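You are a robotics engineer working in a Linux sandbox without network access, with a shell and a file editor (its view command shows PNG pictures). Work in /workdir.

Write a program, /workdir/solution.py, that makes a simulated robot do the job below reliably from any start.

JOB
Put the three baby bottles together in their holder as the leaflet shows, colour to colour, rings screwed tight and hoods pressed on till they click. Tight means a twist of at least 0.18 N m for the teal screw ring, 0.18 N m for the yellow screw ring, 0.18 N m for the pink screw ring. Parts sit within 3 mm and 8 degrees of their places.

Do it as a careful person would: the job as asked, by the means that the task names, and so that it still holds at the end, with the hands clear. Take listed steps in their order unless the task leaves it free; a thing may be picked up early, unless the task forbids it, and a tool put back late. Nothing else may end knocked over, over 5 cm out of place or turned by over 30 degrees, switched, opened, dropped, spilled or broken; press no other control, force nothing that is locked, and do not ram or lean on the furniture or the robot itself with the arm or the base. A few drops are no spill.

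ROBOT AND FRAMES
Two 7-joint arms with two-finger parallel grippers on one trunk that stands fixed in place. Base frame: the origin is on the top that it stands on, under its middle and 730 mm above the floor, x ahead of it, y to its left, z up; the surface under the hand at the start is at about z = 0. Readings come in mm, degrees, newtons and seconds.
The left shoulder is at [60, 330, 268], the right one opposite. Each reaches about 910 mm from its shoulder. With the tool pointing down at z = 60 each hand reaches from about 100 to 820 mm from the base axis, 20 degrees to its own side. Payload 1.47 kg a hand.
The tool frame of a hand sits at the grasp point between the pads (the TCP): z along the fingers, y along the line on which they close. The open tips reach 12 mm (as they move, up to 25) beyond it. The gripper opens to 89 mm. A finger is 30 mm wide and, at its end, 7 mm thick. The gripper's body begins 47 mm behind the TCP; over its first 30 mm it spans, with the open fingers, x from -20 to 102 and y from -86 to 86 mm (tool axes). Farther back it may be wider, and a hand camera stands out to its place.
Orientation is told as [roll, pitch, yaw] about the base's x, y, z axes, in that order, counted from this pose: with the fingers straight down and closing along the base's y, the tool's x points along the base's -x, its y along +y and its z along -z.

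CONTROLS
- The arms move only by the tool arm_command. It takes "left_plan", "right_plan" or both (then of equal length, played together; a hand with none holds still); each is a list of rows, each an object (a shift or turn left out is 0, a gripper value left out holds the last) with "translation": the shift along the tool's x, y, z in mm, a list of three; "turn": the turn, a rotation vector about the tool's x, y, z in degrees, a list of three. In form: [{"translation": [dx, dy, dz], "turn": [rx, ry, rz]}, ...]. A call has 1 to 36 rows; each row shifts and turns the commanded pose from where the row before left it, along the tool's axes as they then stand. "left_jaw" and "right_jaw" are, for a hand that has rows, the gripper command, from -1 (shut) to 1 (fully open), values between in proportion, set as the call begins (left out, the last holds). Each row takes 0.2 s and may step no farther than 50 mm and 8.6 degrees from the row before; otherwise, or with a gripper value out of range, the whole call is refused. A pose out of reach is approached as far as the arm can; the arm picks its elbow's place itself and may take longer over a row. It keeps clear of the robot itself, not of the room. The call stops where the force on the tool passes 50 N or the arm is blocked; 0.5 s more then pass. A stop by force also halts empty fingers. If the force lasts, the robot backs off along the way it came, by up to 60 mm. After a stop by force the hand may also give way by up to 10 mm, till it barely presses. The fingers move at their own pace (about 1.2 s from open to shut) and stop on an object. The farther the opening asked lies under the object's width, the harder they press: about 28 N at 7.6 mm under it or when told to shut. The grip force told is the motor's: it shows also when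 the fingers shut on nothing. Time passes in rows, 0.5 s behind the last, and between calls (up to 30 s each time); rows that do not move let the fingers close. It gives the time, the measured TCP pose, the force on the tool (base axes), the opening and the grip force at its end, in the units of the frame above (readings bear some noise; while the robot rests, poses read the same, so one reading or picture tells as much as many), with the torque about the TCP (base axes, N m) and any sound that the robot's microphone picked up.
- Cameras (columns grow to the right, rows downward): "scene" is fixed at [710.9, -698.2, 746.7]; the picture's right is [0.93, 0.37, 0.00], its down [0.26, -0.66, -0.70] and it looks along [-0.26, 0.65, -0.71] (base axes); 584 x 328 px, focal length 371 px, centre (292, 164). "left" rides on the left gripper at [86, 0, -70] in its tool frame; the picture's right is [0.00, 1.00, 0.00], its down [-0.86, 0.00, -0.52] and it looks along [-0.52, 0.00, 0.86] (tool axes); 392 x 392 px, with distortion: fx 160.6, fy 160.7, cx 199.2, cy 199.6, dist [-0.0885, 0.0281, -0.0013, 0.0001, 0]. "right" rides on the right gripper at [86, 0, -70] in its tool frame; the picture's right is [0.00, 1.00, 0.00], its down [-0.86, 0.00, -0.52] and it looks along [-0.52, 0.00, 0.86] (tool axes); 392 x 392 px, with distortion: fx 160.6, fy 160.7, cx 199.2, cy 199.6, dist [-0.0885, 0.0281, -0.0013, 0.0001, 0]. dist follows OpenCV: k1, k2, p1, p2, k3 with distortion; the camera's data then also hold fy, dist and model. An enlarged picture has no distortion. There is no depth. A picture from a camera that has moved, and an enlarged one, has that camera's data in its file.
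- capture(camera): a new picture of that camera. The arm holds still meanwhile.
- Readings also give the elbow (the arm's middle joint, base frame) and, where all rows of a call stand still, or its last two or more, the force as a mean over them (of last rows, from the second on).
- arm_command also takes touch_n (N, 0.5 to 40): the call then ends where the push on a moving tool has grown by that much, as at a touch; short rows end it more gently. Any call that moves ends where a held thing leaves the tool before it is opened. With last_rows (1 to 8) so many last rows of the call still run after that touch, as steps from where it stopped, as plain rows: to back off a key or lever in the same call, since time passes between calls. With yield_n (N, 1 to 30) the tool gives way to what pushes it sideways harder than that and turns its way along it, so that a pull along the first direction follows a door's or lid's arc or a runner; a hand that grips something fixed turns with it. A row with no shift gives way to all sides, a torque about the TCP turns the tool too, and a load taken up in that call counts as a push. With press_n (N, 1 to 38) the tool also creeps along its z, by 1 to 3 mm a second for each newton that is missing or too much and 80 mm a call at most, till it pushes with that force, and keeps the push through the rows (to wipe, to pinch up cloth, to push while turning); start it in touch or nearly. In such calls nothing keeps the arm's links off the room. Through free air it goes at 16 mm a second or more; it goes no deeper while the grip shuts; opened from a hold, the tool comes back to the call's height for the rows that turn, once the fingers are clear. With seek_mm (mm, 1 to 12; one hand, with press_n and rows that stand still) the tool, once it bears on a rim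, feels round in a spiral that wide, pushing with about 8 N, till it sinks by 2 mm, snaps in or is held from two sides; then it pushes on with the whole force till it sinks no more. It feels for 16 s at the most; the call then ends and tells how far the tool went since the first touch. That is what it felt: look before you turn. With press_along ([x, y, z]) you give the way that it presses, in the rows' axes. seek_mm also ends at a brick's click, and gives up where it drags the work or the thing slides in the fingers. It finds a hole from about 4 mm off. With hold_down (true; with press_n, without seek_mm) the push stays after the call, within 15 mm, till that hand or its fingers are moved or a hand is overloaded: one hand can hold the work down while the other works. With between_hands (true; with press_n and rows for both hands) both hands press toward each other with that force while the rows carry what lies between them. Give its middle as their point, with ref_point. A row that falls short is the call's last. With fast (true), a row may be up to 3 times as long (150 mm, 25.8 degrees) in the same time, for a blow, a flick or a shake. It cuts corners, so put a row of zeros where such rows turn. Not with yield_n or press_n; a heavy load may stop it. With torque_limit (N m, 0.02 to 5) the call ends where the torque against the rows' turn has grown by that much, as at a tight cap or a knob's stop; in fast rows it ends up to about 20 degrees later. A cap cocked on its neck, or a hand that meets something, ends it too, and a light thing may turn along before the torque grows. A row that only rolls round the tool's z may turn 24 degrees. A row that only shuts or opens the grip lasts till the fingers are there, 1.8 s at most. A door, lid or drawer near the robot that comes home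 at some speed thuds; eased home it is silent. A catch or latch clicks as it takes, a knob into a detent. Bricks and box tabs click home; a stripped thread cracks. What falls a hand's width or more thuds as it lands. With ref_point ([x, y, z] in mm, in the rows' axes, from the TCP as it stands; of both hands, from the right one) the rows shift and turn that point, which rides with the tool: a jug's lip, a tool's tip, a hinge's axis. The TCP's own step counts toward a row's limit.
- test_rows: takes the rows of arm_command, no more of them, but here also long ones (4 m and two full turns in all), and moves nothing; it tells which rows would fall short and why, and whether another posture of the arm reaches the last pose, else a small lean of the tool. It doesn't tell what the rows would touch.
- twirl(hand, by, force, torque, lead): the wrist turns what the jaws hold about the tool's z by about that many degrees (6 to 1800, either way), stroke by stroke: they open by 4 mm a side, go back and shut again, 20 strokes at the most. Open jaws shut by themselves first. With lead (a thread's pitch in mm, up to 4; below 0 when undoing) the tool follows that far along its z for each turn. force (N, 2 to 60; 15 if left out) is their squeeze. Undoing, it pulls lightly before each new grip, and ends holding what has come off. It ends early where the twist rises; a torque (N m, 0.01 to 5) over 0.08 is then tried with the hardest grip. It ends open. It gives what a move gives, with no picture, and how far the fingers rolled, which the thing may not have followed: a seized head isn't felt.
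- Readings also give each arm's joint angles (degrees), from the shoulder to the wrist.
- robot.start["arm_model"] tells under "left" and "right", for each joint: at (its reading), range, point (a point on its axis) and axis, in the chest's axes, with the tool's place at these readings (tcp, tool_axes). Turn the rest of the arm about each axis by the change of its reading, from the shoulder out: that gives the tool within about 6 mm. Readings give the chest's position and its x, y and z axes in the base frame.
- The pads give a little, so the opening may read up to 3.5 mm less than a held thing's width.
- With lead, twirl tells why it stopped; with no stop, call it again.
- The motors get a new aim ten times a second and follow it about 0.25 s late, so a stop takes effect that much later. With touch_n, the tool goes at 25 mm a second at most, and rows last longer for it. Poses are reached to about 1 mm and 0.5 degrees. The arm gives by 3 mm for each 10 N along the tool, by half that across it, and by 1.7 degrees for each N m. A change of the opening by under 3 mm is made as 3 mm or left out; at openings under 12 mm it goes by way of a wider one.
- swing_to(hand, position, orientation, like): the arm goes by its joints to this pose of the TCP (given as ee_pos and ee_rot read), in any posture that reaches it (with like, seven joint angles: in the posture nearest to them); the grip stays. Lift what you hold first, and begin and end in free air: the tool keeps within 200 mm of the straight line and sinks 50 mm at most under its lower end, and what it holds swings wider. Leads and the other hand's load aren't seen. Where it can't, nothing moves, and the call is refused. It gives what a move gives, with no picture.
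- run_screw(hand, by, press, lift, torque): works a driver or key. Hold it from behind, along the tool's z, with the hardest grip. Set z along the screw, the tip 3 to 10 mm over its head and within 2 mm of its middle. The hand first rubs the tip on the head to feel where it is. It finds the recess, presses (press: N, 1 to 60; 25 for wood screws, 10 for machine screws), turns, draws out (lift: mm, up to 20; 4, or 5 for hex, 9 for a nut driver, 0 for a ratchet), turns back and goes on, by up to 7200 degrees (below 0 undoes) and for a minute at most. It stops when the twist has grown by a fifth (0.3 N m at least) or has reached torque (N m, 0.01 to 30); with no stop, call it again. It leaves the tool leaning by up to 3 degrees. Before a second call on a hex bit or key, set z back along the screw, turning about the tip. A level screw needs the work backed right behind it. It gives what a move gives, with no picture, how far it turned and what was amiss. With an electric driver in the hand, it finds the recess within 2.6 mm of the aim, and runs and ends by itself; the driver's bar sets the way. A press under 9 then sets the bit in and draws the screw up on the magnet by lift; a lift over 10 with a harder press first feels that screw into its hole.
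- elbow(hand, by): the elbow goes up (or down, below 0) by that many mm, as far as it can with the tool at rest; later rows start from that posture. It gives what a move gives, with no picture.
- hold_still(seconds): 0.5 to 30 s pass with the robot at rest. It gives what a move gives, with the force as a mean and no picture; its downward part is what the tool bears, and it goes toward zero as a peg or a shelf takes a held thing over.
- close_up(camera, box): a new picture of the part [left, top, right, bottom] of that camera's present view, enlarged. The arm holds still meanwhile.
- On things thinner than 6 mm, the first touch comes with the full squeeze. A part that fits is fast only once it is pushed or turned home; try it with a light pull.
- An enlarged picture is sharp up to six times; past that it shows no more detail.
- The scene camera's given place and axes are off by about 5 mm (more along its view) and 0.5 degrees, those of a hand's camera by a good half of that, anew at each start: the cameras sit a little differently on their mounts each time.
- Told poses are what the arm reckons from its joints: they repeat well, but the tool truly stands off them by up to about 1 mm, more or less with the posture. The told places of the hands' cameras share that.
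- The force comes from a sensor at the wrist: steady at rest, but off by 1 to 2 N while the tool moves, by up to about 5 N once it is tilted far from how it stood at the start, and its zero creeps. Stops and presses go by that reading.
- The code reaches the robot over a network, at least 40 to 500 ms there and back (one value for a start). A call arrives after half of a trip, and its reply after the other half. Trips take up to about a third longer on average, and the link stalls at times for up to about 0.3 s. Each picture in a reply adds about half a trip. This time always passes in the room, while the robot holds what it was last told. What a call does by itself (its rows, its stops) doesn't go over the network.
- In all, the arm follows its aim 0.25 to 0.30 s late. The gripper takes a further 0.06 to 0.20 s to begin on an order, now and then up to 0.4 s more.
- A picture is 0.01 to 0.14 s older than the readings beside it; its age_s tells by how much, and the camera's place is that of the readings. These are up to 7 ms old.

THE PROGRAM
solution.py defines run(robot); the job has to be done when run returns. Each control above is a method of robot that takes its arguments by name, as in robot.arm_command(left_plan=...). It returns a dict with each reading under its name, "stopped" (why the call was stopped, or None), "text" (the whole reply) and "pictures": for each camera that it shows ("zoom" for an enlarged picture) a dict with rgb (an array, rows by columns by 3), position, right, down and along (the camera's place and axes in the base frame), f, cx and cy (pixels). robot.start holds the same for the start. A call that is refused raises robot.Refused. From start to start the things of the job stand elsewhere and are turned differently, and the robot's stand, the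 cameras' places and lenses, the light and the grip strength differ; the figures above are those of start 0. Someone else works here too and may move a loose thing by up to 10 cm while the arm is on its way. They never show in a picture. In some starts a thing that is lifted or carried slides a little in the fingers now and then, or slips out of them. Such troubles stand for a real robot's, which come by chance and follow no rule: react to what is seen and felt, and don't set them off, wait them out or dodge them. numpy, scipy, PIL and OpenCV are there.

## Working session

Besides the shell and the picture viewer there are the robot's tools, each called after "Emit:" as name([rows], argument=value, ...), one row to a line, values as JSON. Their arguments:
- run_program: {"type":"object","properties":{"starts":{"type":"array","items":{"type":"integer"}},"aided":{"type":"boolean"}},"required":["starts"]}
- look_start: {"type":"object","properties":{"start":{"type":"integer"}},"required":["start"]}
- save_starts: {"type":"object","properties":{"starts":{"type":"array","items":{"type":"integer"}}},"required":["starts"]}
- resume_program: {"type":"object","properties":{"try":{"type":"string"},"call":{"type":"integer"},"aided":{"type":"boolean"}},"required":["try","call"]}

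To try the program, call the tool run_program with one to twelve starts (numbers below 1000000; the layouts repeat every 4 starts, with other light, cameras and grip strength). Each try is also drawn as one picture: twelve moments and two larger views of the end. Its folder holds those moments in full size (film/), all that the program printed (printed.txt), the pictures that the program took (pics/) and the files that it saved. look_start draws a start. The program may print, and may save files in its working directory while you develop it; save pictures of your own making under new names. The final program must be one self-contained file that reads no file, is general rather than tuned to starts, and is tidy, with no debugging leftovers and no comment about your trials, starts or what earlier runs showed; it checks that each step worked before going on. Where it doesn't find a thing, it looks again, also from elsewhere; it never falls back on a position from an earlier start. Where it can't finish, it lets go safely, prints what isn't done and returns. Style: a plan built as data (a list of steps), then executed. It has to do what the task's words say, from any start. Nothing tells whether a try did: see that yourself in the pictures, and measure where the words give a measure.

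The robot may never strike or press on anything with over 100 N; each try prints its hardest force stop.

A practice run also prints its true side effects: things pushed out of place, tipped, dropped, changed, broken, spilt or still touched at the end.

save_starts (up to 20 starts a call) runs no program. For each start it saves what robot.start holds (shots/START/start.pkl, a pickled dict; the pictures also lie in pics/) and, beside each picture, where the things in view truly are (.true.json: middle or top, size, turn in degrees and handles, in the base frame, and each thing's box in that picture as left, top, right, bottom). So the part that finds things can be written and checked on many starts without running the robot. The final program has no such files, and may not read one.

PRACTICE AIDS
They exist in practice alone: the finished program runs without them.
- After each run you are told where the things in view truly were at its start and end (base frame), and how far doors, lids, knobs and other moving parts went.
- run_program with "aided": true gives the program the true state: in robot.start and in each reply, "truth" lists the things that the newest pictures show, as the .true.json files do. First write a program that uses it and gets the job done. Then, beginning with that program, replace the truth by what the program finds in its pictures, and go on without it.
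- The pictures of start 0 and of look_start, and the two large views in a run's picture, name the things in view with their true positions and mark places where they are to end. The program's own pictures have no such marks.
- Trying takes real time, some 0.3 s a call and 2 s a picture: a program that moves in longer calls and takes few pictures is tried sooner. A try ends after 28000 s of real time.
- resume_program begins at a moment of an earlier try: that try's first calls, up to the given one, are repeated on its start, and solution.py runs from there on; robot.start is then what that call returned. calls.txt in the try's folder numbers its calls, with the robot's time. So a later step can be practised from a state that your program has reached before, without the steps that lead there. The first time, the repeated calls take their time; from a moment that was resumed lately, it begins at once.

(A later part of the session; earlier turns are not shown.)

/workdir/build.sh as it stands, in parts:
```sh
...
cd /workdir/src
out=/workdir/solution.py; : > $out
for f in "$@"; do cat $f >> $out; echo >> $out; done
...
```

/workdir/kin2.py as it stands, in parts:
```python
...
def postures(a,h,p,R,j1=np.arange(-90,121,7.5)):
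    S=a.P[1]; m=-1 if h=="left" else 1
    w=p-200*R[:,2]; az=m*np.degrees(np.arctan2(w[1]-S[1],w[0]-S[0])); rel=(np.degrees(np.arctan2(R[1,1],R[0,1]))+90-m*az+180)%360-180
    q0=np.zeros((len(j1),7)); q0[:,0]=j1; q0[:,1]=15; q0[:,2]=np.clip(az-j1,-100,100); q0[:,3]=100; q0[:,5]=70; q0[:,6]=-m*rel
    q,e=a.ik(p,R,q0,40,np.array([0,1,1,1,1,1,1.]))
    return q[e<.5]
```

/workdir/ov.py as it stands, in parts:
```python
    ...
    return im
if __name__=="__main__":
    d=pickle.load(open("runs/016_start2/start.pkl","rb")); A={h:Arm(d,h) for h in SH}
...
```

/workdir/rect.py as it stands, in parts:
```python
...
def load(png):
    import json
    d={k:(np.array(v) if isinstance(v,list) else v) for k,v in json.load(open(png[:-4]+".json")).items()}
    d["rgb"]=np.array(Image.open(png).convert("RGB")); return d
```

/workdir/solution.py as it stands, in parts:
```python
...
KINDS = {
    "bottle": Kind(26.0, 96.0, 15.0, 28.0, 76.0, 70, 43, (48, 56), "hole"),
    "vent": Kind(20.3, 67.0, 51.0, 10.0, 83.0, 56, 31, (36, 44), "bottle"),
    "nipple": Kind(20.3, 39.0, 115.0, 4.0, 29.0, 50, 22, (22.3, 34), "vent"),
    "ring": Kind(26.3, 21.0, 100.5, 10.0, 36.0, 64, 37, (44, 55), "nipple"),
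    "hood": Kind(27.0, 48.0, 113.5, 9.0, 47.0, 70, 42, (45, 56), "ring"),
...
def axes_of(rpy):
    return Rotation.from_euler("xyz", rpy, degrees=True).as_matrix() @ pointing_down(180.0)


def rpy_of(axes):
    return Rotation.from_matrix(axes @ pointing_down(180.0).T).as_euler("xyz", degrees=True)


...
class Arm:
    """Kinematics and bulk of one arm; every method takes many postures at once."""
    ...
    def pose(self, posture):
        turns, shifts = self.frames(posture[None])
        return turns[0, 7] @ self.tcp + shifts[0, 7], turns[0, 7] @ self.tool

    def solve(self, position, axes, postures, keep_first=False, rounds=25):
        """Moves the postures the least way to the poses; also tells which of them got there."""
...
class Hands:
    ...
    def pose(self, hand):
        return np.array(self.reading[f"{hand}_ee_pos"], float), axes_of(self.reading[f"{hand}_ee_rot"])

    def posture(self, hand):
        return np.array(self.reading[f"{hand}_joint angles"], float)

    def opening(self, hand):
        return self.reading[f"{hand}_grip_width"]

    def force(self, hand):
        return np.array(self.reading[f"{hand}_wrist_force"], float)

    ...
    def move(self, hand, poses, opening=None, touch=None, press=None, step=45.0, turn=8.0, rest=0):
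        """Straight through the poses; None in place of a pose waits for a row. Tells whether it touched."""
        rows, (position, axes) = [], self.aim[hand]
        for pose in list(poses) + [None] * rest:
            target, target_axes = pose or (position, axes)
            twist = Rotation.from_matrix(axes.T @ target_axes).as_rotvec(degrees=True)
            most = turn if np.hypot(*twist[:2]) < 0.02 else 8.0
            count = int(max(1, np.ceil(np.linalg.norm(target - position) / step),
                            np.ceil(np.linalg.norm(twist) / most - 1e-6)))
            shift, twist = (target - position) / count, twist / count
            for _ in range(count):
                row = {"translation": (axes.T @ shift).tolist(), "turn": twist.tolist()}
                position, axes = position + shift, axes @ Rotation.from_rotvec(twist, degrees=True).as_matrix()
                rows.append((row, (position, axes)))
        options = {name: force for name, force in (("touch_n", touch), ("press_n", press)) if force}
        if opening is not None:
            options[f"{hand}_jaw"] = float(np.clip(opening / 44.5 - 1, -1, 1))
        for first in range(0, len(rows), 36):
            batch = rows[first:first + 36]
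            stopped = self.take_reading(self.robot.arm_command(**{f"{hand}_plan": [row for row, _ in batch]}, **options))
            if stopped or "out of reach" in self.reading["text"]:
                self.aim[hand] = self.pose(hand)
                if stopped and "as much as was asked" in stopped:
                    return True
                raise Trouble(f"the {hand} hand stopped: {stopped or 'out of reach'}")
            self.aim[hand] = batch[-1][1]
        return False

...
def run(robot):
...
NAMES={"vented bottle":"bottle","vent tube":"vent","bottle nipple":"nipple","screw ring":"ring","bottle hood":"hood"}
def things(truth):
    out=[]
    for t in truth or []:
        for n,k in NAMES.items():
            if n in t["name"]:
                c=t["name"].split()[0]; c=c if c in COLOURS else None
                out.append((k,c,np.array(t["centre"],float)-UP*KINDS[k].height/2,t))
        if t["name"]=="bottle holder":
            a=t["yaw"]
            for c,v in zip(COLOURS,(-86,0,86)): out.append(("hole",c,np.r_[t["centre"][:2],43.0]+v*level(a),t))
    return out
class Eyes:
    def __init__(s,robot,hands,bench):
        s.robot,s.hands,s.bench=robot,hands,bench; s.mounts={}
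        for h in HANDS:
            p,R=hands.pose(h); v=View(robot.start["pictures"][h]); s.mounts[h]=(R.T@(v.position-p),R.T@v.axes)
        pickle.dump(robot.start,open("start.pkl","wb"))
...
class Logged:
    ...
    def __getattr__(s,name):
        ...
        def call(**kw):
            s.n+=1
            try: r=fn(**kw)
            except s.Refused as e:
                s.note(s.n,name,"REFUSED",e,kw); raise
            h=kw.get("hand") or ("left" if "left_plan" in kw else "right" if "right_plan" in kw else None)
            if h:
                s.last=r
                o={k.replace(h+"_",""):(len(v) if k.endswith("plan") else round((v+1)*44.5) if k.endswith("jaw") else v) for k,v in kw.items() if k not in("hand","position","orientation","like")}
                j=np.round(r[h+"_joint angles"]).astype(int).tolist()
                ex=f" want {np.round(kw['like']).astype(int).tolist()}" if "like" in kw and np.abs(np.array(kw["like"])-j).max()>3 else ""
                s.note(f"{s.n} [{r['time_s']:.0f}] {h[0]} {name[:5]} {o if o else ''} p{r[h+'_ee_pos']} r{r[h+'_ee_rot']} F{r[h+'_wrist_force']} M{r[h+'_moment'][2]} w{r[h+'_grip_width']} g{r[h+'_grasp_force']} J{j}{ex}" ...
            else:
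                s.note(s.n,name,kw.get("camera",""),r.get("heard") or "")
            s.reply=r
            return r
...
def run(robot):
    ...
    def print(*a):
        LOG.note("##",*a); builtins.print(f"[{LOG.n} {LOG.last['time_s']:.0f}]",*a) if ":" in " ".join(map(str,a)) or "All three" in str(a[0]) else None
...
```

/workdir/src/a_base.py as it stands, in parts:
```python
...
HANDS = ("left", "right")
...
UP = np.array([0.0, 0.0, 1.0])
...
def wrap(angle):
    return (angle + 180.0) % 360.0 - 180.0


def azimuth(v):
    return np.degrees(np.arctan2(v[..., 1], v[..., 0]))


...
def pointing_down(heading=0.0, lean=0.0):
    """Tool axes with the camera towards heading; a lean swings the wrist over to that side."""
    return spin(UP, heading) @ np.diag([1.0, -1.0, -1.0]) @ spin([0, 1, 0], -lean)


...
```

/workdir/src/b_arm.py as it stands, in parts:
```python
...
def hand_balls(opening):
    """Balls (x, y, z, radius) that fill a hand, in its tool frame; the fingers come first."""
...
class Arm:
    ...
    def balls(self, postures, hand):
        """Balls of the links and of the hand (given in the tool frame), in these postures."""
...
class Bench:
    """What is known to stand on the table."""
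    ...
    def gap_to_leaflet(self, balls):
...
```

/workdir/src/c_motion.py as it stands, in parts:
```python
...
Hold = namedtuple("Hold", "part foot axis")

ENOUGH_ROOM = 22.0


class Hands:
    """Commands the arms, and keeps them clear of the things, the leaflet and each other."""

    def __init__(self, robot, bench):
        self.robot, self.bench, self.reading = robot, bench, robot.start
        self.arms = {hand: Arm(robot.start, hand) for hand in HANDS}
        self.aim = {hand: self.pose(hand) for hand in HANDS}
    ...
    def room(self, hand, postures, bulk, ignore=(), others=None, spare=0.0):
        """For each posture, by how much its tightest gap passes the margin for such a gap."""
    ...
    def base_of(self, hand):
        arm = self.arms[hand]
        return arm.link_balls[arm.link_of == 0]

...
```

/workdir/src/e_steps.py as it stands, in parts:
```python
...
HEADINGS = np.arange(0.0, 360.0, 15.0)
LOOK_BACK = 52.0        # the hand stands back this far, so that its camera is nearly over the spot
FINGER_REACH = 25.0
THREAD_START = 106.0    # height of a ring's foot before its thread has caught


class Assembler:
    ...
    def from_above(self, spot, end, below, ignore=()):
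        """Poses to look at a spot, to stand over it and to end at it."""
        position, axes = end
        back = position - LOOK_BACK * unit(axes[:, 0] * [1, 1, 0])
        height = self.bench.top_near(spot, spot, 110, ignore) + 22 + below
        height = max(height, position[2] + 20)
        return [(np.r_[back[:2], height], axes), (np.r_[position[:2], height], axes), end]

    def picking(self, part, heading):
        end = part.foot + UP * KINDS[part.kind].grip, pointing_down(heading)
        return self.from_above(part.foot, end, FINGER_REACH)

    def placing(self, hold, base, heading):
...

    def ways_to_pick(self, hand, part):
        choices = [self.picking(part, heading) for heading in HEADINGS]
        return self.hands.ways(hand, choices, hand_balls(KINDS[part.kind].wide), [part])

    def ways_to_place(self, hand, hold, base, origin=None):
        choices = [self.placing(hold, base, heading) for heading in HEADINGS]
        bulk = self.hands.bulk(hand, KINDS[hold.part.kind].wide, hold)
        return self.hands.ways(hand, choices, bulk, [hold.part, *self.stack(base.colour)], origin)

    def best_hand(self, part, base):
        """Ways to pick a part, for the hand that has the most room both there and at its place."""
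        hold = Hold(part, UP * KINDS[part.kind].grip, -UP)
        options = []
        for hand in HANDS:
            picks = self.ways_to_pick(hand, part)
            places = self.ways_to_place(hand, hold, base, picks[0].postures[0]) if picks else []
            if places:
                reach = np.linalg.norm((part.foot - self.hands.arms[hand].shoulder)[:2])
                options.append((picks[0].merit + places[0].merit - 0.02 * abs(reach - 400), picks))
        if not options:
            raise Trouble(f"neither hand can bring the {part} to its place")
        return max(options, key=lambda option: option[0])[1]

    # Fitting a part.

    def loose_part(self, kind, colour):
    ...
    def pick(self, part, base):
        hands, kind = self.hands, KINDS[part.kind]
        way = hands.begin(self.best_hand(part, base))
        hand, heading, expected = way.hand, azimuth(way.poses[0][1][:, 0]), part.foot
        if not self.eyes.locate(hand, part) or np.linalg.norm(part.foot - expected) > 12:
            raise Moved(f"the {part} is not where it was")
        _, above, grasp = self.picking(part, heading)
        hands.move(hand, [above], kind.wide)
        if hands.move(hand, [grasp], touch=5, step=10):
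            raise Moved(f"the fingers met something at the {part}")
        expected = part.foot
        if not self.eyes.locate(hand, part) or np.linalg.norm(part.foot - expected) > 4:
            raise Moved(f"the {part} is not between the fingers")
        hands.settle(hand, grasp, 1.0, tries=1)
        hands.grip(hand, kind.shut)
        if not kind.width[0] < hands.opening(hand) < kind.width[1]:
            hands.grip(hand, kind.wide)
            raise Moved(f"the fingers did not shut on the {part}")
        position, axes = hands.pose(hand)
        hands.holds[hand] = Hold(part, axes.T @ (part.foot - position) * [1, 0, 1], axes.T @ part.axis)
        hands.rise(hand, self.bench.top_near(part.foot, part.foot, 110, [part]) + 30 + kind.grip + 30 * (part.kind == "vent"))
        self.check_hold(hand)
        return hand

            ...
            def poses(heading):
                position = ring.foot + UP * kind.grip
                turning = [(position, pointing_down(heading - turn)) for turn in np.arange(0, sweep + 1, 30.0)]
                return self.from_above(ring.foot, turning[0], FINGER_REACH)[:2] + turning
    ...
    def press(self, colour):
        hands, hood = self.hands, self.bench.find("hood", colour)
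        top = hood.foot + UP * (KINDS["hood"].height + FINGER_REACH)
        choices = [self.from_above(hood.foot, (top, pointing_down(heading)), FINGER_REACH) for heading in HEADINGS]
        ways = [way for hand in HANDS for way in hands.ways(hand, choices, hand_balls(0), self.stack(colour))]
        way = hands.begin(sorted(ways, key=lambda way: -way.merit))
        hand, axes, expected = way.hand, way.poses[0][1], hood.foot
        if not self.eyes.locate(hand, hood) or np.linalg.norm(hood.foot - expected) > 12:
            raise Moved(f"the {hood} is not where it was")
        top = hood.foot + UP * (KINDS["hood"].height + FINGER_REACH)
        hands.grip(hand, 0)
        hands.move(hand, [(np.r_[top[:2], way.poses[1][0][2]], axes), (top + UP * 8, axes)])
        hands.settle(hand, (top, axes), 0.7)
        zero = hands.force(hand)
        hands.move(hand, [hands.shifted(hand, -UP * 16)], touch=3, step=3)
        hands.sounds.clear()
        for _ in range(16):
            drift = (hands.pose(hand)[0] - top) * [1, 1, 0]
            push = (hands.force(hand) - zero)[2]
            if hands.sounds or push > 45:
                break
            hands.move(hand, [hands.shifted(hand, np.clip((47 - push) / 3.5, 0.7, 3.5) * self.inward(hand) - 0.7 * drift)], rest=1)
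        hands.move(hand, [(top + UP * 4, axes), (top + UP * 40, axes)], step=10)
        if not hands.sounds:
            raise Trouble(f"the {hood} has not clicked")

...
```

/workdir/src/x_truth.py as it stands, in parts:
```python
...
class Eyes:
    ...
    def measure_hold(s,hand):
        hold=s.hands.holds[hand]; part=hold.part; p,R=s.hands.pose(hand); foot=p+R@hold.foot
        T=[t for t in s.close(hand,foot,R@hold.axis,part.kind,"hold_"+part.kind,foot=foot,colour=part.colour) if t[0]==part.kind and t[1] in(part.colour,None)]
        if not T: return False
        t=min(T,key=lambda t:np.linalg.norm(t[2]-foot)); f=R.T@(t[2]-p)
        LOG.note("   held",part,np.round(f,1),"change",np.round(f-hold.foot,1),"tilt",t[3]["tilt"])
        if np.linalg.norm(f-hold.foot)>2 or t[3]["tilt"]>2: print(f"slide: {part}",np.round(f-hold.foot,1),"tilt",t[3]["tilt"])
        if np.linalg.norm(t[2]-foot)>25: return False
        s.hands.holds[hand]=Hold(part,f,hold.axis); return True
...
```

```bash
cd /workdir; cat > mock.py <<'EOF'
"""kinematic mock of the robot: for catching python errors and planning failures"""
import sys,os,json,pickle,time,numpy as np,importlib.util
from scipy.spatial.transform import Rotation as Rot
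spec=importlib.util.spec_from_file_location("sol","/workdir/solution.py"); S=importlib.util.module_from_spec(spec); sys.modules["sol"]=S; spec.loader.exec_module(S)
class Mock:
    class Refused(Exception): pass
    def __init__(s,n):
        s.start=pickle.load(open(f"/workdir/shots/{n}/start.pkl","rb")); s.A={h:S.Arm(s.start,h) for h in S.HANDS}
        s.q={h:np.array(s.start[h+"_joint angles"]) for h in S.HANDS}; s.w={h:88.8 for h in S.HANDS}; s.t=0
        s.cmd={h:s.A[h].pose(s.q[h]) for h in S.HANDS}
        T={}
        for m in range(n%4,20,4):
            for t in json.load(open(f"/workdir/shots/{m}/pics/000_scene.true.json"))["things"]:
                if not any(o["name"]==t["name"] and np.linalg.norm(np.subtract(o["centre"],t["centre"]))<30 for o in T.values()): T[len(T)]=t
        s.T=list(T.values()); s.held={h:None for h in S.HANDS}; s.F={h:0 for h in S.HANDS}; s.M=0; s.heard=None; s.tw={}
    def kind(s,t): return next((k for n,k in S.NAMES.items() if n in t["name"]),None)
    def reply(s,stopped=None,**kw):
        r=dict(stopped=stopped,text="",time_s=s.t,truth=[dict(t) for t in s.T],**kw)
        if s.heard: r["heard"]=s.heard; s.heard=None
        for h in S.HANDS:
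            p,R=s.A[h].pose(s.q[h]); r.update({h+"_ee_pos":np.round(p,1).tolist(),h+"_ee_rot":np.round(S.rpy_of(R),1).tolist(),h+"_joint angles":np.round(s.q[h],1).tolist(),h+"_grip_width":round(s.w[h],1),h+"_grasp_force":0,h+"_wrist_force":[0,0,round(s.F[h],1)],h+"_moment":[0,0,round(s.M,2)]})
        return r
    def carry(s,h):
        if s.held[h] and s.kind(s.held[h][0]) and not s.held[h][2]:
            t,off,_=s.held[h]; p,R=s.A[h].pose(s.q[h]); t["centre"]=(p+R@off).tolist()
    def floor(s,h,p):
        if s.held[h] and not s.held[h][2]:
            t,off,_=s.held[h]; k=S.KINDS[s.kind(t)]; hold=[x for x in s.T if x["name"]=="bottle holder"][0]
            if np.linalg.norm(p[:2]-hold["centre"][:2])<100: return (106 if s.kind(t)=="ring" else k.seat)+k.height/2+off[2]
        elif s.held[h] and s.kind(s.held[h][0])=="ring": return s.held[h][0]["centre"][2]-10.5+36
        elif s.w[h]<5: return 186
        return -99
    def arm_command(s,**kw):
        h="left" if "left_plan" in kw else "right"; rows=kw[h+"_plan"]; assert 1<=len(rows)<=36
        if h+"_jaw" in kw:
            w=(kw[h+"_jaw"]+1)*44.5; p,R=s.A[h].pose(s.q[h]); s.t+=1
            if w>s.w[h]: s.w[h]=w; s.held[h]=None; s.M=0
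            else:
                s.w[h]=w
                for t in s.T:
                    k=s.kind(t)
                    if k and np.linalg.norm(p[:2]-t["centre"][:2])<12:
                        K=S.KINDS[k]; W=np.mean(K.width); side=R[2,2]>-.8
                        if w<W and (k=="bottle" if side else abs(t["centre"][2]-K.height/2+K.grip-p[2])<4):
                            s.w[h]=W; s.held[h]=(t,R.T@(t["centre"]-p),t["centre"][2]>100 or side)
        stopped=None; s.t+=.7
        for row in rows:
            tr,tu=np.array(row["translation"]),np.array(row["turn"])
            if np.linalg.norm(tr)>50 or np.linalg.norm(tu)>(24 if np.hypot(*tu[:2])<.05 else 8.6): raise s.Refused(f"row {row}")
            p,R=s.cmd[h]; p,R=p+R@tr,R@Rot.from_rotvec(tu,degrees=True).as_matrix(); s.cmd[h]=(p,R); s.t+=max(.2,np.linalg.norm(tr)/25*("touch_n" in kw))
            if s.held[h] and s.held[h][2] and s.kind(s.held[h][0])=="ring" and tu[2]>0:
                t=s.held[h][0]; a=s.tw[t["name"]]=s.tw.get(t["name"],0)+tu[2]; t["centre"][2]=116.5-np.clip(a-200,0,660)/120
                if s.held[s.other(h)]: s.tw[t["name"]+"t"]=b=s.tw.get(t["name"]+"t",0)+tu[2]; s.M=b/200
            z=s.floor(h,p); s.F[h]=max(0,z-p[2])*1.5; p=np.r_[p[:2],max(z,p[2])]
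            if s.F[h]>24 and s.w[h]<5: s.heard="snap"
            q,ok=s.A[h].solve(p,R,s.q[h][None]); s.q[h]=q[0]; s.carry(h)
            if not ok[0]: print("   mock: out of reach",h,np.round(p),np.round(q))
            if "touch_n" in kw and s.F[h]>0: stopped="changed by as much as was asked"; s.cmd[h]=(p,R); s.F[h]=0; break
        return s.reply(stopped)
    def other(s,h): return "left" if h=="right" else "right"
    def swing_to(s,hand,position,orientation,like):
        q,ok=s.A[hand].solve(np.array(position),S.axes_of(orientation),np.array([like])); s.t+=2.5
        if not ok[0]: raise s.Refused("unreachable")
        s.q[hand]=q[0]; s.cmd[hand]=s.A[hand].pose(q[0]); s.carry(hand); return s.reply()
    def capture(s,camera): return s.reply(pictures={camera:s.start["pictures"][camera]})
    def close_up(s,camera,box): return s.reply(pictures={"zoom":s.start["pictures"][camera]})
if __name__=="__main__":
    n=int(sys.argv[1]); d=f"/tmp/mock{n}"; os.makedirs(d,exist_ok=True); os.chdir(d); S.run(Mock(n))
EOF
for n in 0 1; do (OMP_NUM_THREADS=1 timeout 500 python3 mock.py $n > /tmp/m$n.txt 2>&1 &) ; done; sleep 45; tail -n 20 /tmp/m0.txt /tmp/m1.txt; tail -n 5 /tmp/mock0/log.txt
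```

```text
==> /tmp/m0.txt <==
[30 31] real: 1 s, cpu 1 s
Traceback (most recent call last):
  File "/workdir/mock.py", line 68, in <module>
    n=int(sys.argv[1]); d=f"/tmp/mock{n}"; os.makedirs(d,exist_ok=True); os.chdir(d); S.run(Mock(n))
                                                                                      ~~~~~^^^^^^^^^
  File "/workdir/solution.py", line 1063, in run
    try: _run(LOG)
         ~~~~^^^^^
  File "/workdir/solution.py", line 925, in run
    step.action(assembler, *step.arguments)
    ~~~~~~~~~~~^^^^^^^^^^^^^^^^^^^^^^^^^^^^
  File "/workdir/solution.py", line 726, in fit
    hand = self.pick(part, base)
  File "/workdir/solution.py", line 669, in pick
    if not self.eyes.locate(hand, part) or np.linalg.norm(part.foot - expected) > 12:
           ~~~~~~~~~~~~~~~~^^^^^^^^^^^^
  File "/workdir/solution.py", line 965, in locate
    T=[t for t in s.close(hand,part.foot,part.axis,part.kind,"locate_"+part.kind,foot=part.foot,colour=part.colour,placed=part.placed) if t[0]==part.kind and t[1] in(part.colour,None)]
                  ~~~~~~~^^^^^^^^^^^^^^^^^^^^^^^^^^^^^^^^^^^^^^^^^^^^^^^^^^^^^^^^^^^^^^^^^^^^^^^^^^^^^^^^^^^^^^^^^^^^^^^^^^^^^^^^^^^^^
TypeError: Eyes.close() got multiple values for argument 'foot'

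==> /tmp/m1.txt <==
[30 31] real: 1 s, cpu 1 s
Traceback (most recent call last):
  File "/workdir/mock.py", line 68, in <module>
    n=int(sys.argv[1]); d=f"/tmp/mock{n}"; os.makedirs(d,exist_ok=True); os.chdir(d); S.run(Mock(n))
                                                                                      ~~~~~^^^^^^^^^
  File "/workdir/solution.py", line 1063, in run
    try: _run(LOG)
         ~~~~^^^^^
  File "/workdir/solution.py", line 925, in run
    step.action(assembler, *step.arguments)
    ~~~~~~~~~~~^^^^^^^^^^^^^^^^^^^^^^^^^^^^
  File "/workdir/solution.py", line 726, in fit
    hand = self.pick(part, base)
  File "/workdir/solution.py", line 669, in pick
    if not self.eyes.locate(hand, part) or np.linalg.norm(part.foot - expected) > 12:
           ~~~~~~~~~~~~~~~~^^^^^^^^^^^^
  File "/workdir/solution.py", line 965, in locate
    T=[t for t in s.close(hand,part.foot,part.axis,part.kind,"locate_"+part.kind,foot=part.foot,colour=part.colour,placed=part.placed) if t[0]==part.kind and t[1] in(part.colour,None)]
                  ~~~~~~~^^^^^^^^^^^^^^^^^^^^^^^^^^^^^^^^^^^^^^^^^^^^^^^^^^^^^^^^^^^^^^^^^^^^^^^^^^^^^^^^^^^^^^^^^^^^^^^^^^^^^^^^^^^^^
TypeError: Eyes.close() got multiple values for argument 'foot'
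28 [29] r arm_c {plan: 4} p[439.0,-38.0,170.0] r[-0.0,0.0,90.0] F[0,0,0.0] M0 w88.8 g0 J[48,5,-10,121,1,54,127]  
29 close_up right 
## fit the bottle (teal)
30 [31] r swing  p[382.0,-285.0,152.0] r[0.0,0.0,90.0] F[0,0,0.0] M0 w88.8 g0 J[40,-26,-32,152,-17,52,112]  
## real: 1 s, cpu 1 s
```

```bash
cd /workdir; sed -i 's/,foot=part.foot,/,guess=part.foot,/; s/,foot=foot,/,guess=foot,/' src/x_truth.py; cat > bt.sh <<'EOF'
/workdir/build.sh a_base.py b_arm.py c_motion.py d_view.py e_steps.py x_truth.py y_log.py
EOF
cat > mocks.sh <<'EOF'
cd /workdir; export OMP_NUM_THREADS=1 OPENBLAS_NUM_THREADS=1
printf "%s\n" "$@" | xargs -P2 -I{} sh -c 'timeout 500 python3 mock.py {} > /tmp/m{}.txt 2>&1'
for n in "$@"; do echo "== $n"; tail -n 12 /tmp/m$n.txt | cut -c1-250; done
EOF
chmod +x bt.sh mocks.sh; ./bt.sh; ./mocks.sh 0 1 2 3
```

```text
== 0
[530 813] All three bottles are put together.
[530 813] real: 20 s, cpu 20 s
== 1
[528 808] All three bottles are put together.
[528 808] real: 20 s, cpu 20 s
== 2
[127 168] fit the vent (pink): neither hand can bring the vent to its place
[131 169] fit the vent (pink): neither hand can bring the vent to its place
[134 169] fit the vent (pink): neither hand can bring the vent to its place
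[137 169] Not done: fit the vent (pink); fit the nipple (teal); fit the nipple (yellow); fit the nipple (pink); set the teal ring on; screw the teal ring down; tighten the teal ring; set the yellow ring on; screw the yellow ring down; tighten the yel
[137 169] real: 5 s, cpu 5 s
== 3
[533 820] All three bottles are put together.
[533 820] real: 21 s, cpu 21 s
```

```bash
cd /workdir; grep -v close_up /tmp/mock2/log.txt | grep -E "##|swing|seen" | cut -c1-170 | head -60
```

```text
## find the parts
3 [5] l swing  p[422.7,326.6,400.0] r[0.0,-25.0,-129.9] F[0,0,0.0] M0 w88.8 g0 J[66,-18,-64,96,5,107,56]  
5 [7] r swing  p[391.3,-17.3,400.3] r[-0.0,-25.0,175.9] F[0,0,0.0] M0 w88.8 g0 J[43,15,-12,69,19,115,41]  
12 [10] l swing  p[115.3,155.1,340.0] r[0.0,20.0,180.0] F[0,0,0.0] M0 w88.8 g0 J[100,-61,0,144,-20,100,97]  
14 [12] r swing  p[414.2,-468.7,344.6] r[-7.4,-14.9,123.0] F[0,0,0.0] M0 w88.8 g0 J[30,-20,-50,110,0,90,41]  
15 [15] l swing  p[404.0,-66.0,170.0] r[0.0,-0.0,-105.0] F[0,0,0.0] M0 w88.8 g0 J[60,14,-12,110,3,57,122]  
21 [20] r swing  p[541.5,-235.3,340.0] r[0.0,20.0,150.0] F[0,0,0.0] M0 w88.8 g0 J[50,-10,-30,113,-23,65,58]  
23 [23] l swing  p[539.3,330.0,331.1] r[0.0,-0.0,125.3] F[0,0,0.0] M0 w88.8 g0 J[15,0,-15,100,0,80,-55]  
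24 [25] r swing  p[404.0,-66.0,170.0] r[-0.0,0.0,-90.0] F[0,0,0.0] M0 w88.8 g0 J[50,-3,-12,130,-1,53,-52]  
## fit the bottle (teal)
30 [31] r swing  p[563.5,-266.8,152.0] r[-0.0,0.0,105.0] F[0,0,0.0] M0 w88.8 g0 J[30,13,-24,115,7,53,77]  
   seen teal bottle [ 577. -317.    9.] off [0. 0. 0.] tilt 0 yaw 135.0
   seen teal bottle [ 577. -317.    9.] off [0. 0. 0.] tilt 0 yaw 135.0
38 [42] r swing  p[438.8,-81.8,220.0] r[-0.0,0.0,120.0] F[0,0,0.0] M0 w52.0 g0 J[40,-3,-7,121,0,61,94]  
39 [45] r swing  p[438.8,-81.8,141.0] r[-0.0,0.0,120.0] F[0,0,0.0] M0 w52.0 g0 J[40,3,-7,128,0,48,93]  
   seen teal hole [ 464.8 -126.8   43. ] off [0. 0. 0.] tilt 0 yaw 135.0
   seen teal bottle [ 464.8 -126.8   15. ] off [-0.  0. -0.] tilt 0 yaw 135.0
## fit the bottle (yellow)
49 [57] r swing  p[465.1,-126.8,170.0] r[-0.0,0.0,120.1] F[0,0,0.0] M0 w70.0 g0 J[37,1,-10,126,0,53,86]  
50 [59] r swing  p[663.0,-332.0,170.0] r[0.0,-0.0,60.0] F[0,0,0.0] M0 w70.0 g0 J[40,42,-56,86,36,71,99]  
51 [62] r swing  p[663.0,-332.0,152.0] r[0.0,-0.0,60.0] F[0,0,0.0] M0 w70.0 g0 J[40,43,-55,88,37,69,98]  
   seen yellow bottle [ 637. -377.    9.] off [0. 0. 0.] tilt 0 yaw 135.0
   seen yellow bottle [ 637. -377.    9.] off [0. 0. 0.] tilt 0 yaw 135.0
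59 [73] r swing  p[636.8,-376.7,280.0] r[0.1,0.1,60.1] F[0,0,0.0] M0 w52.0 g0 J[41,35,-66,80,32,84,96]  
60 [75] r swing  p[352.0,-66.0,209.0] r[-0.0,0.0,-180.0] F[0,0,0.0] M0 w52.0 g0 J[40,-13,2,134,0,59,42]  
   seen yellow hole [404. -66.  43.] off [0. 0. 0.] tilt 0 yaw 135.0
   seen yellow bottle [404. -66.  15.] off [ 0.  0. -0.] tilt 0 yaw 135.0
## fit the bottle (pink)
70 [90] r swing  p[472.0,-231.0,152.0] r[0.0,0.0,150.0] F[0,0,0.0] M0 w70.0 g0 J[30,-3,-16,134,-1,49,44]  
   seen pink bottle [ 517. -257.    9.] off [0. 0. 0.] tilt 0 yaw 135.0
   seen pink bottle [ 517. -257.    9.] off [0. 0. 0.] tilt 0 yaw 135.0
78 [101] r swing  p[517.0,-256.5,220.0] r[-0.0,-0.0,150.0] F[0,0,0.0] M0 w52.0 g0 J[28,-1,-19,119,0,62,39]  
79 [104] r swing  p[291.2,-5.2,209.0] r[-0.0,0.0,-180.0] F[0,0,0.0] M0 w52.0 g0 J[50,-12,4,133,1,59,54]  
   seen pink hole [343.2  -5.2  43. ] off [0. 0. 0.] tilt 0 yaw 135.0
   seen pink bottle [343.2  -5.2  15. ] off [ 0. -0. -0.] tilt 0 yaw 135.0
## fit the vent (teal)
89 [118] r swing  p[558.2,-142.2,170.0] r[0.0,0.0,135.0] F[0,0,0.0] M0 w70.0 g0 J[40,16,-21,108,7,58,61]  
90 [121] r swing  p[558.2,-142.2,123.5] r[0.0,0.0,135.0] F[0,0,0.0] M0 w70.0 g0 J[40,20,-21,111,9,51,59]  
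   seen vent [ 595.  -179.     9.5] off [0. 0. 0.] tilt 0 yaw 135.0
   seen vent [ 595.  -179.     9.5] off [0. 0. 0.] tilt 0 yaw 135.0
98 [130] r swing  p[412.8,-126.8,216.0] r[-0.0,0.0,-180.0] F[0,0,0.0] M0 w40.0 g0 J[30,-11,0,131,0,60,30]  
   seen teal bottle [ 464.8 -126.8   15. ] off [0. 0. 0.] tilt 0 yaw 135.0
   seen teal vent [ 464.8 -126.8   51. ] off [ 0.  0. -0.] tilt 0 yaw 135.0
## fit the vent (yellow)
108 [143] r swing  p[610.0,-214.0,170.0] r[-0.0,0.0,150.0] F[0,0,0.0] M0 w56.0 g0 J[50,27,-45,99,22,62,28]  
109 [145] r swing  p[610.0,-214.0,123.5] r[0.0,-0.0,150.0] F[0,0,0.0] M0 w56.0 g0 J[50,32,-45,102,26,57,25]  
   seen vent [ 655.  -240.     9.5] off [0. 0. 0.] tilt 0 yaw 135.0
   seen vent [ 655.  -240.     9.5] off [0. 0. 0.] tilt 0 yaw 135.0
117 [155] r swing  p[654.8,-240.1,280.0] r[0.1,-0.0,150.0] F[0,0,0.0] M0 w40.0 g0 J[42,34,-50,73,25,84,24]  
118 [158] r swing  p[352.0,-66.0,223.0] r[-0.0,0.0,-180.0] F[0,0,0.0] M0 w40.0 g0 J[40,-14,2,133,1,62,42]  
   seen yellow bottle [404. -66.  15.] off [0. 0. 0.] tilt 0 yaw 135.0
   seen yellow vent [404. -66.  51.] off [-0. -0. -0.] tilt 0 yaw 135.0
## fit the vent (pink)
## fit the vent (pink): neither hand can bring the vent to its place
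## fit the vent (pink)
## fit the vent (pink): neither hand can bring the vent to its place
## fit the vent (pink)
## fit the vent (pink): neither hand can bring the vent to its place
## Not done: fit the vent (pink); fit the nipple (teal); fit the nipple (yellow); fit the nipple (pink); set the teal ring on; screw the teal ring down; tighten the teal 
## real: 5 s, cpu 5 s
```

```bash
cd /workdir; cat > t8.py <<'EOF'
import mock,numpy as np
S=mock.S
m=mock.Mock(2); b=S.Bench(); H=S.Hands(m,b); b.leaflet=(322,-218,45.5)
arm=H.arms["right"]
print(m.start["arm_model"]["right"]["range"])
for z in (92,125,170):
  for head in (150,0):
    p=np.array([715,-300,z]); R=S.pointing_down(head)
    q=np.array([[0,40,0,80,0,70,0.]]); q[0,6]=-S.wrap(head-0)
    for j1 in range(0,71,10):
        q[0,0]=j1; q,ok=arm.solve(p,R,q,keep_first=True,rounds=60)
        links,held=arm.balls(q,S.hand_balls(56))
        print(z,head,np.round(q[0]),ok,"leaf",np.round(b.gap_to_leaflet(links[:,arm.link_of>0])),np.round(H.room("right",q,S.hand_balls(56),others=H.base_of("left"))))
EOF
python3 t8.py | head -40
```

```text
[[-175.0, 175.0], [-116.0, 118.0], [-175.0, 175.0], [-3.0, 181.0], [-175.0, 175.0], [-95.0, 178.0], [-175.0, 175.0]]
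92 150 [   0.   45.    4.   75.   -3.   61. -146.] [ True] leaf [-3.] [-13.]
92 150 [  10.   45.  -11.   75.    9.   61. -152.] [ True] leaf [3.] [-7.]
92 150 [  20.   48.  -26.   74.   22.   63. -159.] [ True] leaf [7.] [-3.]
92 150 [  30.   53.  -44.   73.   37.   68. -166.] [ True] leaf [9.] [-1.]
92 150 [  40.   68.  -70.   71.   62.   80. -169.] [False] leaf [-7.] [-17.]
92 150 [  50.   66.  -70.   79.   62.   75. -169.] [False] leaf [-1.] [-11.]
92 150 [  60.   62.  -70.   85.   62.   70. -169.] [False] leaf [8.] [-2.]
92 150 [  70.   55.  -72.   90.   62.   65. -169.] [False] leaf [23.] [13.]
92 0 [ 0. 45.  4. 75. -3. 61.  4.] [ True] leaf [-3.] [-13.]
92 0 [ 10.  45. -11.  75.   9.  61.  -2.] [ True] leaf [3.] [-7.]
92 0 [ 20.  48. -26.  74.  22.  63.  -9.] [ True] leaf [7.] [-3.]
92 0 [ 30.  53. -44.  73.  37.  68. -16.] [ True] leaf [9.] [-1.]
92 0 [ 40.  68. -70.  71.  62.  80. -24.] [ True] leaf [-7.] [-17.]
92 0 [ 50.  66. -70.  79.  62.  75. -30.] [False] leaf [-1.] [-11.]
92 0 [ 60.  63. -71.  83.  62.  71. -36.] [False] leaf [6.] [-4.]
92 0 [ 70.  58. -73.  89.  62.  65. -42.] [False] leaf [19.] [9.]
125 150 [   0.   43.    4.   73.   -3.   65. -146.] [ True] leaf [-2.] [-12.]
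125 150 [  10.   43.  -11.   73.    8.   65. -152.] [ True] leaf [4.] [-6.]
125 150 [  20.   46.  -27.   72.   21.   67. -158.] [ True] leaf [9.] [-1.]
125 150 [  30.   51.  -45.   71.   36.   71. -165.] [ True] leaf [11.] [1.]
125 150 [  40.   67.  -73.   69.   62.   84. -169.] [False] leaf [-6.] [-16.]
125 150 [  50.   64.  -73.   75.   61.   79. -169.] [False] leaf [2.] [-8.]
125 150 [  60.   60.  -74.   80.   60.   74. -169.] [False] leaf [11.] [1.]
125 150 [  70.   55.  -75.   86.   60.   69. -169.] [False] leaf [24.] [14.]
125 0 [ 0. 43.  4. 73. -3. 65.  4.] [ True] leaf [-2.] [-12.]
125 0 [ 10.  43. -11.  73.   8.  65.  -2.] [ True] leaf [4.] [-6.]
125 0 [ 20.  46. -27.  72.  21.  67.  -8.] [ True] leaf [9.] [-1.]
125 0 [ 30.  51. -45.  71.  36.  71. -15.] [ True] leaf [11.] [1.]
125 0 [ 40.  67. -73.  69.  62.  84. -24.] [ True] leaf [-6.] [-16.]
125 0 [ 50.  65. -73.  74.  61.  79. -30.] [False] leaf [2.] [-8.]
125 0 [ 60.  62. -74.  80.  60.  74. -36.] [False] leaf [9.] [-1.]
125 0 [ 70.  57. -76.  85.  60.  69. -41.] [False] leaf [19.] [9.]
170 150 [   0.   41.    4.   69.   -3.   71. -146.] [ True] leaf [-1.] [-11.]
170 150 [  10.   41.  -12.   68.    8.   71. -151.] [ True] leaf [5.] [-5.]
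170 150 [  20.   44.  -28.   68.   20.   73. -157.] [ True] leaf [12.] [2.]
170 150 [  30.   50.  -48.   67.   35.   77. -164.] [ True] leaf [12.] [2.]
170 150 [  40.   72.  -88.   65.   73.   96. -169.] [False] leaf [-15.] [-25.]
170 150 [  50.   60.  -74.   72.   56.   82. -169.] [False] leaf [10.] [0.]
170 150 [  60.   56.  -75.   78.   56.   76. -169.] [False] leaf [19.] [9.]
```

```bash
cd /workdir; python3 - <<'EOF'
p='src/e_steps.py'; s=open(p).read()
s=s.replace('''    def picking(self, part, heading):
        end = part.foot + UP * KINDS[part.kind].grip, pointing_down(heading)
        return self.from_above(part.foot, end, FINGER_REACH)
''','''    def picking(self, part, axes):
        pinch = part.foot + UP * (KINDS[part.kind].grip - PINCH_DEPTH)
        return self.from_above(part.foot, (pinch - PINCH_DEPTH * axes[:, 2], axes), FINGER_REACH)
''')
s=s.replace('''FINGER_REACH = 25.0
''','''FINGER_REACH = 25.0
PINCH_DEPTH = 19.0      # the pads bear on a part this far beyond the grasp point
''')
s=s.replace('''    def ways_to_pick(self, hand, part):
        choices = [self.picking(part, heading) for heading in HEADINGS]
''','''    def ways_to_pick(self, hand, part, lean):
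        choices = [self.picking(part, pointing_down(heading, lean)) for heading in HEADINGS]
''')
s=s.replace('''        hold = Hold(part, UP * KINDS[part.kind].grip, -UP)
        options = []
        for hand in HANDS:
            picks = self.ways_to_pick(hand, part)
            places = self.ways_to_place(hand, hold, base, picks[0].postures[0]) if picks else []
            if places:
                reach = np.linalg.norm((part.foot - self.hands.arms[hand].shoulder)[:2])
                options.append((picks[0].merit + places[0].merit - 0.02 * abs(reach - 400), picks))
''','''        options = []
        for lean in (0.0, 12.0, -12.0, 24.0, -24.0):
            for hand in HANDS:
                picks = self.ways_to_pick(hand, part, lean)
                if picks:
                    hold = hold_of(part, picks[0].poses[-1])
                    places = self.ways_to_place(hand, hold, base, picks[0].postures[0])
                    reach = np.linalg.norm((part.foot - self.hands.arms[hand].shoulder)[:2])
                    options += [(picks[0].merit + place.merit - 0.02 * abs(reach - 400) - 0.5 * abs(lean), picks)
                                for place in places[:1]]
            if any(merit > 12 for merit, _ in options):
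                break
''')
s=s.replace('''        hand, heading, expected = way.hand, azimuth(way.poses[0][1][:, 0]), part.foot
''','''        hand, expected = way.hand, part.foot
''')
s=s.replace("self.picking(part, heading)","self.picking(part, way.poses[0][1])")
s=s.replace('''        position, axes = hands.pose(hand)
        hands.holds[hand] = Hold(part, axes.T @ (part.foot - position) * [1, 0, 1], axes.T @ part.axis)
''','''        hands.holds[hand] = hold_of(part, hands.pose(hand))
''')
open(p,'w').write(s)
p='src/c_motion.py'; s=open(p).read()
s=s.replace('''ENOUGH_ROOM = 22.0

''','''ENOUGH_ROOM = 22.0


def hold_of(part, pose):
    """How a part lies in jaws that shut on it in this pose; they centre it between them."""
    position, axes = pose
    return Hold(part, axes.T @ (part.foot - position) * [1, 0, 1], axes.T @ part.axis)

''')
open(p,'w').write(s)
EOF
./bt.sh; ./mocks.sh 2 6; grep -v close_up /tmp/mock2/log.txt | grep -E "##|swing" | cut -c1-150 | sed -n '32,200p'
```

```text
== 2
[541 840] All three bottles are put together.
[541 840] real: 21 s, cpu 21 s
== 6
[541 840] All three bottles are put together.
[541 840] real: 24 s, cpu 24 s
118 [158] r swing  p[352.0,-66.0,223.0] r[0.0,0.0,-180.0] F[0,0,0.0] M0 w40.0 g0 J[40,-14,2,133,1,62,42]  
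## fit the vent (pink)
128 [171] r swing  p[404.4,-65.9,220.0] r[-0.1,0.1,-180.0] F[0,0,0.0] M0 w56.0 g0 J[38,-6,-1,125,0,61,38]  
129 [173] r swing  p[661.0,-285.5,123.5] r[0.0,12.0,165.0] F[0,0,0.0] M0 w56.0 g0 J[50,36,-52,104,34,44,-1]  
137 [183] r swing  p[711.1,-299.2,280.0] r[0.1,12.0,165.0] F[0,0,0.0] M0 w40.0 g0 J[42,38,-57,75,31,71,2]  
138 [185] r swing  p[287.3,-5.2,222.6] r[-0.0,12.0,-180.0] F[0,0,0.0] M0 w40.0 g0 J[60,-18,0,138,-13,54,67]  
## fit the nipple (teal)
148 [198] r swing  p[149.8,20.5,170.0] r[-0.0,0.0,-165.0] F[0,0,0.0] M0 w56.0 g0 J[70,-17,6,144,2,52,59]  
149 [201] r swing  p[149.8,20.5,95.5] r[-0.0,0.0,-165.0] F[0,0,0.0] M0 w56.0 g0 J[70,-7,6,150,1,38,60]  
157 [211] r swing  p[200.0,34.2,170.0] r[0.0,0.0,-165.0] F[0,0,0.0] M0 w28.2 g0 J[67,-11,2,139,0,52,54]  
158 [214] r swing  p[412.8,-126.8,169.0] r[-0.0,0.0,-180.0] F[0,0,0.0] M0 w28.2 g0 J[30,-8,0,136,0,52,30]  
## fit the nipple (yellow)
168 [224] r swing  p[126.5,43.8,170.0] r[0.0,-0.0,-105.0] F[0,0,0.0] M0 w50.0 g0 J[80,-13,0,141,0,52,5]  
169 [226] r swing  p[126.5,43.8,95.5] r[-0.0,-0.0,-105.0] F[0,0,0.0] M0 w50.0 g0 J[80,-4,0,146,0,38,5]  
177 [237] r swing  p[352.0,-66.0,205.0] r[-0.0,0.0,-180.0] F[0,0,0.0] M0 w28.2 g0 J[40,-13,2,135,0,58,42]  
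## fit the nipple (pink)
187 [249] l swing  p[417.2,210.1,361.0] r[11.0,7.8,103.8] F[0,0,0.0] M0 w88.8 g0 J[60,-20,-40,110,0,90,-55]  
188 [251] r swing  p[132.0,154.0,170.0] r[-0.0,0.0,0.0] F[0,0,0.0] M0 w50.0 g0 J[60,8,22,118,-4,55,-96]  
189 [254] r swing  p[132.0,154.0,95.5] r[-0.0,0.0,-0.0] F[0,0,0.0] M0 w50.0 g0 J[60,15,22,123,-8,44,-92]  
197 [264] r swing  p[343.2,-57.2,205.0] r[-0.0,0.0,-90.0] F[0,0,0.0] M0 w28.2 g0 J[40,-13,4,135,1,58,-47]  
## set the teal ring on
207 [276] r swing  p[192.0,214.0,104.0] r[0.0,0.0,-0.0] F[0,0,0.0] M0 w50.0 g0 J[80,25,-4,105,2,50,-105]  
215 [287] l swing  p[421.9,207.3,335.5] r[16.1,8.6,103.6] F[0,0,0.0] M0 w88.8 g0 J[75,-20,-55,110,0,90,-55]  
216 [289] r swing  p[139.5,213.9,220.0] r[-0.1,0.0,0.0] F[0,0,0.0] M0 w49.5 g0 J[84,16,-3,98,1,66,-99]  
217 [292] r swing  p[490.8,-171.8,212.0] r[0.0,0.0,-60.0] F[0,0,0.0] M0 w49.5 g0 J[30,-1,-10,121,0,60,-100]  
## screw the teal ring down
227 [304] r swing  p[509.8,-152.8,201.0] r[0.0,0.0,-30.0] F[0,0,0.0] M0 w64.0 g0 J[20,4,2,117,0,59,-128]  
## tighten the teal ring
256 [365] r swing  p[510.4,-493.9,331.1] r[0.0,0.0,60.0] F[0,0,0.0] M0 w64.0 g0 J[30,0,-50,100,0,80,100]  
257 [367] l swing  p[436.3,-155.3,199.0] r[-0.0,-52.0,45.0] F[0,0,0.0] M0 w88.8 g0 J[80,48,-19,65,-34,90,-64]  
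261 [378] r swing  p[496.6,-95.0,207.5] r[0.0,-3.0,-123.0] F[0,0,0.0] M0 w64.0 g0 J[30,8,-1,110,-1,64,-28]  
284 [413] r swing  p[510.5,-494.0,331.1] r[0.0,-0.0,-172.5] F[0,0,0.0] M0 w60.0 g0 J[30,0,-50,100,0,80,-28]  
## set the yellow ring on
287 [420] l swing  p[539.3,330.0,331.1] r[0.0,-0.0,116.4] F[0,0,0.0] M0 w70.0 g0 J[30,0,-30,100,0,80,-64]  
288 [423] r swing  p[260.0,42.0,201.0] r[0.0,0.0,-90.0] F[0,0,0.0] M0 w60.0 g0 J[70,-7,-8,130,-1,58,-27]  
296 [438] r swing  p[404.0,-118.0,212.0] r[-0.0,-0.0,-90.0] F[0,0,0.0] M0 w49.5 g0 J[40,-12,-8,132,-2,60,-57]  
## screw the yellow ring down
306 [450] r swing  p[404.3,-66.3,220.0] r[-0.0,-0.0,-90.1] F[0,0,0.0] M0 w64.0 g0 J[42,-6,-5,125,-1,61,-52]  
307 [452] r swing  p[449.0,-92.0,201.0] r[0.0,0.0,-30.0] F[0,0,0.0] M0 w64.0 g0 J[30,-1,2,123,0,58,-119]  
## tighten the yellow ring
336 [513] r swing  p[433.1,-338.6,374.2] r[4.2,-9.3,81.4] F[0,0,0.0] M0 w64.0 g0 J[30,-20,-30,110,0,90,100]  
337 [516] l swing  p[375.5,-94.5,199.0] r[-0.0,-52.0,45.0] F[0,0,0.0] M0 w70.0 g0 J[90,31,-23,92,-35,84,-55]  
341 [526] r swing  p[435.8,-34.2,207.5] r[0.0,-3.0,-123.0] F[0,0,0.0] M0 w64.0 g0 J[40,5,-1,114,-1,64,-18]  
364 [562] r swing  p[510.5,-166.1,331.0] r[0.0,-0.0,-142.0] F[0,0,0.0] M0 w60.0 g0 J[30,0,-10,100,0,80,-18]  
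## set the pink ring on
367 [569] l swing  p[387.8,38.8,322.3] r[1.7,-11.0,91.7] F[0,0,0.0] M0 w70.0 g0 J[80,0,-35,100,-6,89,-42]  
368 [571] l swing  p[539.3,330.0,331.1] r[-0.0,-0.0,124.8] F[0,0,0.0] M0 w70.0 g0 J[60,0,-60,100,0,80,-55]  
369 [574] r swing  p[174.0,109.0,104.0] r[0.0,-0.0,-120.0] F[0,0,0.0] M0 w60.0 g0 J[70,7,6,130,-1,42,16]  
377 [584] r swing  p[293.0,8.3,212.0] r[0.0,0.0,165.0] F[0,0,0.0] M0 w49.5 g0 J[50,-10,5,131,1,60,70]  
## screw the pink ring down
387 [596] r swing  p[539.3,-330.1,331.1] r[0.0,0.0,116.2] F[0,0,0.0] M0 w64.0 g0 J[30,0,-30,100,0,80,64]  
388 [599] l swing  p[317.2,-50.2,201.0] r[0.0,0.0,-120.0] F[0,0,0.0] M0 w70.0 g0 J[50,0,6,122,0,58,116]  
## tighten the pink ring
417 [660] l swing  p[539.3,330.0,331.1] r[0.0,-0.0,80.0] F[0,0,0.0] M0 w64.0 g0 J[15,0,-15,100,0,80,-100]  
418 [662] r swing  p[311.9,-30.5,199.0] r[-0.0,-52.0,39.0] F[0,0,0.0] M0 w64.0 g0 J[70,-33,-27,163,-113,16,-73]  
422 [673] l swing  p[375.0,26.6,207.5] r[-0.0,-3.0,-123.0] F[0,0,0.0] M0 w64.0 g0 J[40,-5,2,126,4,58,98]  
445 [708] l swing  p[510.5,166.1,331.0] r[-0.0,0.0,-102.4] F[0,0,0.0] M0 w60.0 g0 J[15,0,5,100,0,80,98]  
## set the teal hood on
448 [715] r swing  p[360.8,120.2,170.0] r[0.0,0.0,-45.0] F[0,0,0.0] M0 w70.0 g0 J[50,17,7,106,-2,58,-77]  
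449 [718] r swing  p[360.8,120.2,104.0] r[-0.0,0.0,-45.0] F[0,0,0.0] M0 w70.0 g0 J[50,22,7,110,-3,48,-76]  
457 [728] r swing  p[323.4,157.1,220.0] r[-0.0,0.0,-44.9] F[0,0,0.0] M0 w50.5 g0 J[54,17,9,97,-3,66,-72]  
458 [730] r swing  p[490.8,-171.8,223.0] r[0.0,0.0,-60.0] F[0,0,0.0] M0 w50.5 g0 J[30,-2,-10,120,0,62,-100]  
## press the teal hood till it clicks
468 [742] r swing  p[510.5,-493.9,331.1] r[-0.0,-0.0,-106.8] F[0,0,0.0] M0 w70.0 g0 J[30,0,-50,100,0,80,-93]  
469 [745] l swing  p[428.0,-163.6,208.5] r[-0.0,0.0,-135.0] F[0,0,0.0] M0 w60.0 g0 J[50,30,4,80,-2,70,100]  
## set the yellow hood on
480 [760] l swing  p[539.4,330.0,331.1] r[-0.0,0.0,-85.6] F[0,0,0.0] M0 w0.0 g0 J[15,0,-15,100,0,80,94]  
481 [762] r swing  p[300.8,180.2,104.0] r[-0.0,0.0,-45.0] F[0,0,0.0] M0 w70.0 g0 J[70,26,-6,104,3,50,-72]  
489 [772] r swing  p[263.8,217.2,170.0] r[-0.0,0.0,-45.0] F[0,0,0.0] M0 w50.5 g0 J[74,25,-5,94,2,62,-67]  
490 [775] r swing  p[353.8,-52.5,230.5] r[-0.0,0.0,165.0] F[0,0,0.0] M0 w50.5 g0 J[40,-12,3,130,1,63,58]  
## press the yellow hood till it clicks
500 [787] r swing  p[352.0,-66.0,208.5] r[-0.0,0.0,-180.0] F[0,0,0.0] M0 w70.0 g0 J[40,-13,2,134,0,59,42]  
## set the pink hood on
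511 [802] l swing  p[510.5,166.1,331.1] r[-0.0,0.0,-105.6] F[0,0,0.0] M0 w0.0 g0 J[30,0,-10,100,0,80,94]  
512 [805] r swing  p[217.5,227.8,104.0] r[-0.0,0.0,-75.0] F[0,0,0.0] M0 w0.0 g0 J[70,29,5,100,-3,52,-29]  
520 [815] r swing  p[293.0,8.3,230.5] r[0.0,0.0,165.0] F[0,0,0.0] M0 w50.5 g0 J[50,-11,5,128,1,63,70]  
## press the pink hood till it clicks
530 [827] r swing  p[293.0,8.3,208.5] r[-0.0,0.0,165.0] F[0,0,0.0] M0 w70.0 g0 J[50,-10,5,131,1,59,70]  
## take the hands clear
## All three bottles are put together.
## real: 21 s, cpu 21 s
```

```bash
cd /workdir; sed -i 's/hands.move(hand, \[(top + UP \* 4, axes), (top + UP \* 40, axes)\], step=10)/hands.move(hand, [(top + UP * 4, axes), (top + UP * 40, axes)], step=10)\n        hands.grip(hand, 60)/' src/e_steps.py; ./bt.sh
```

```text
(no output)
```

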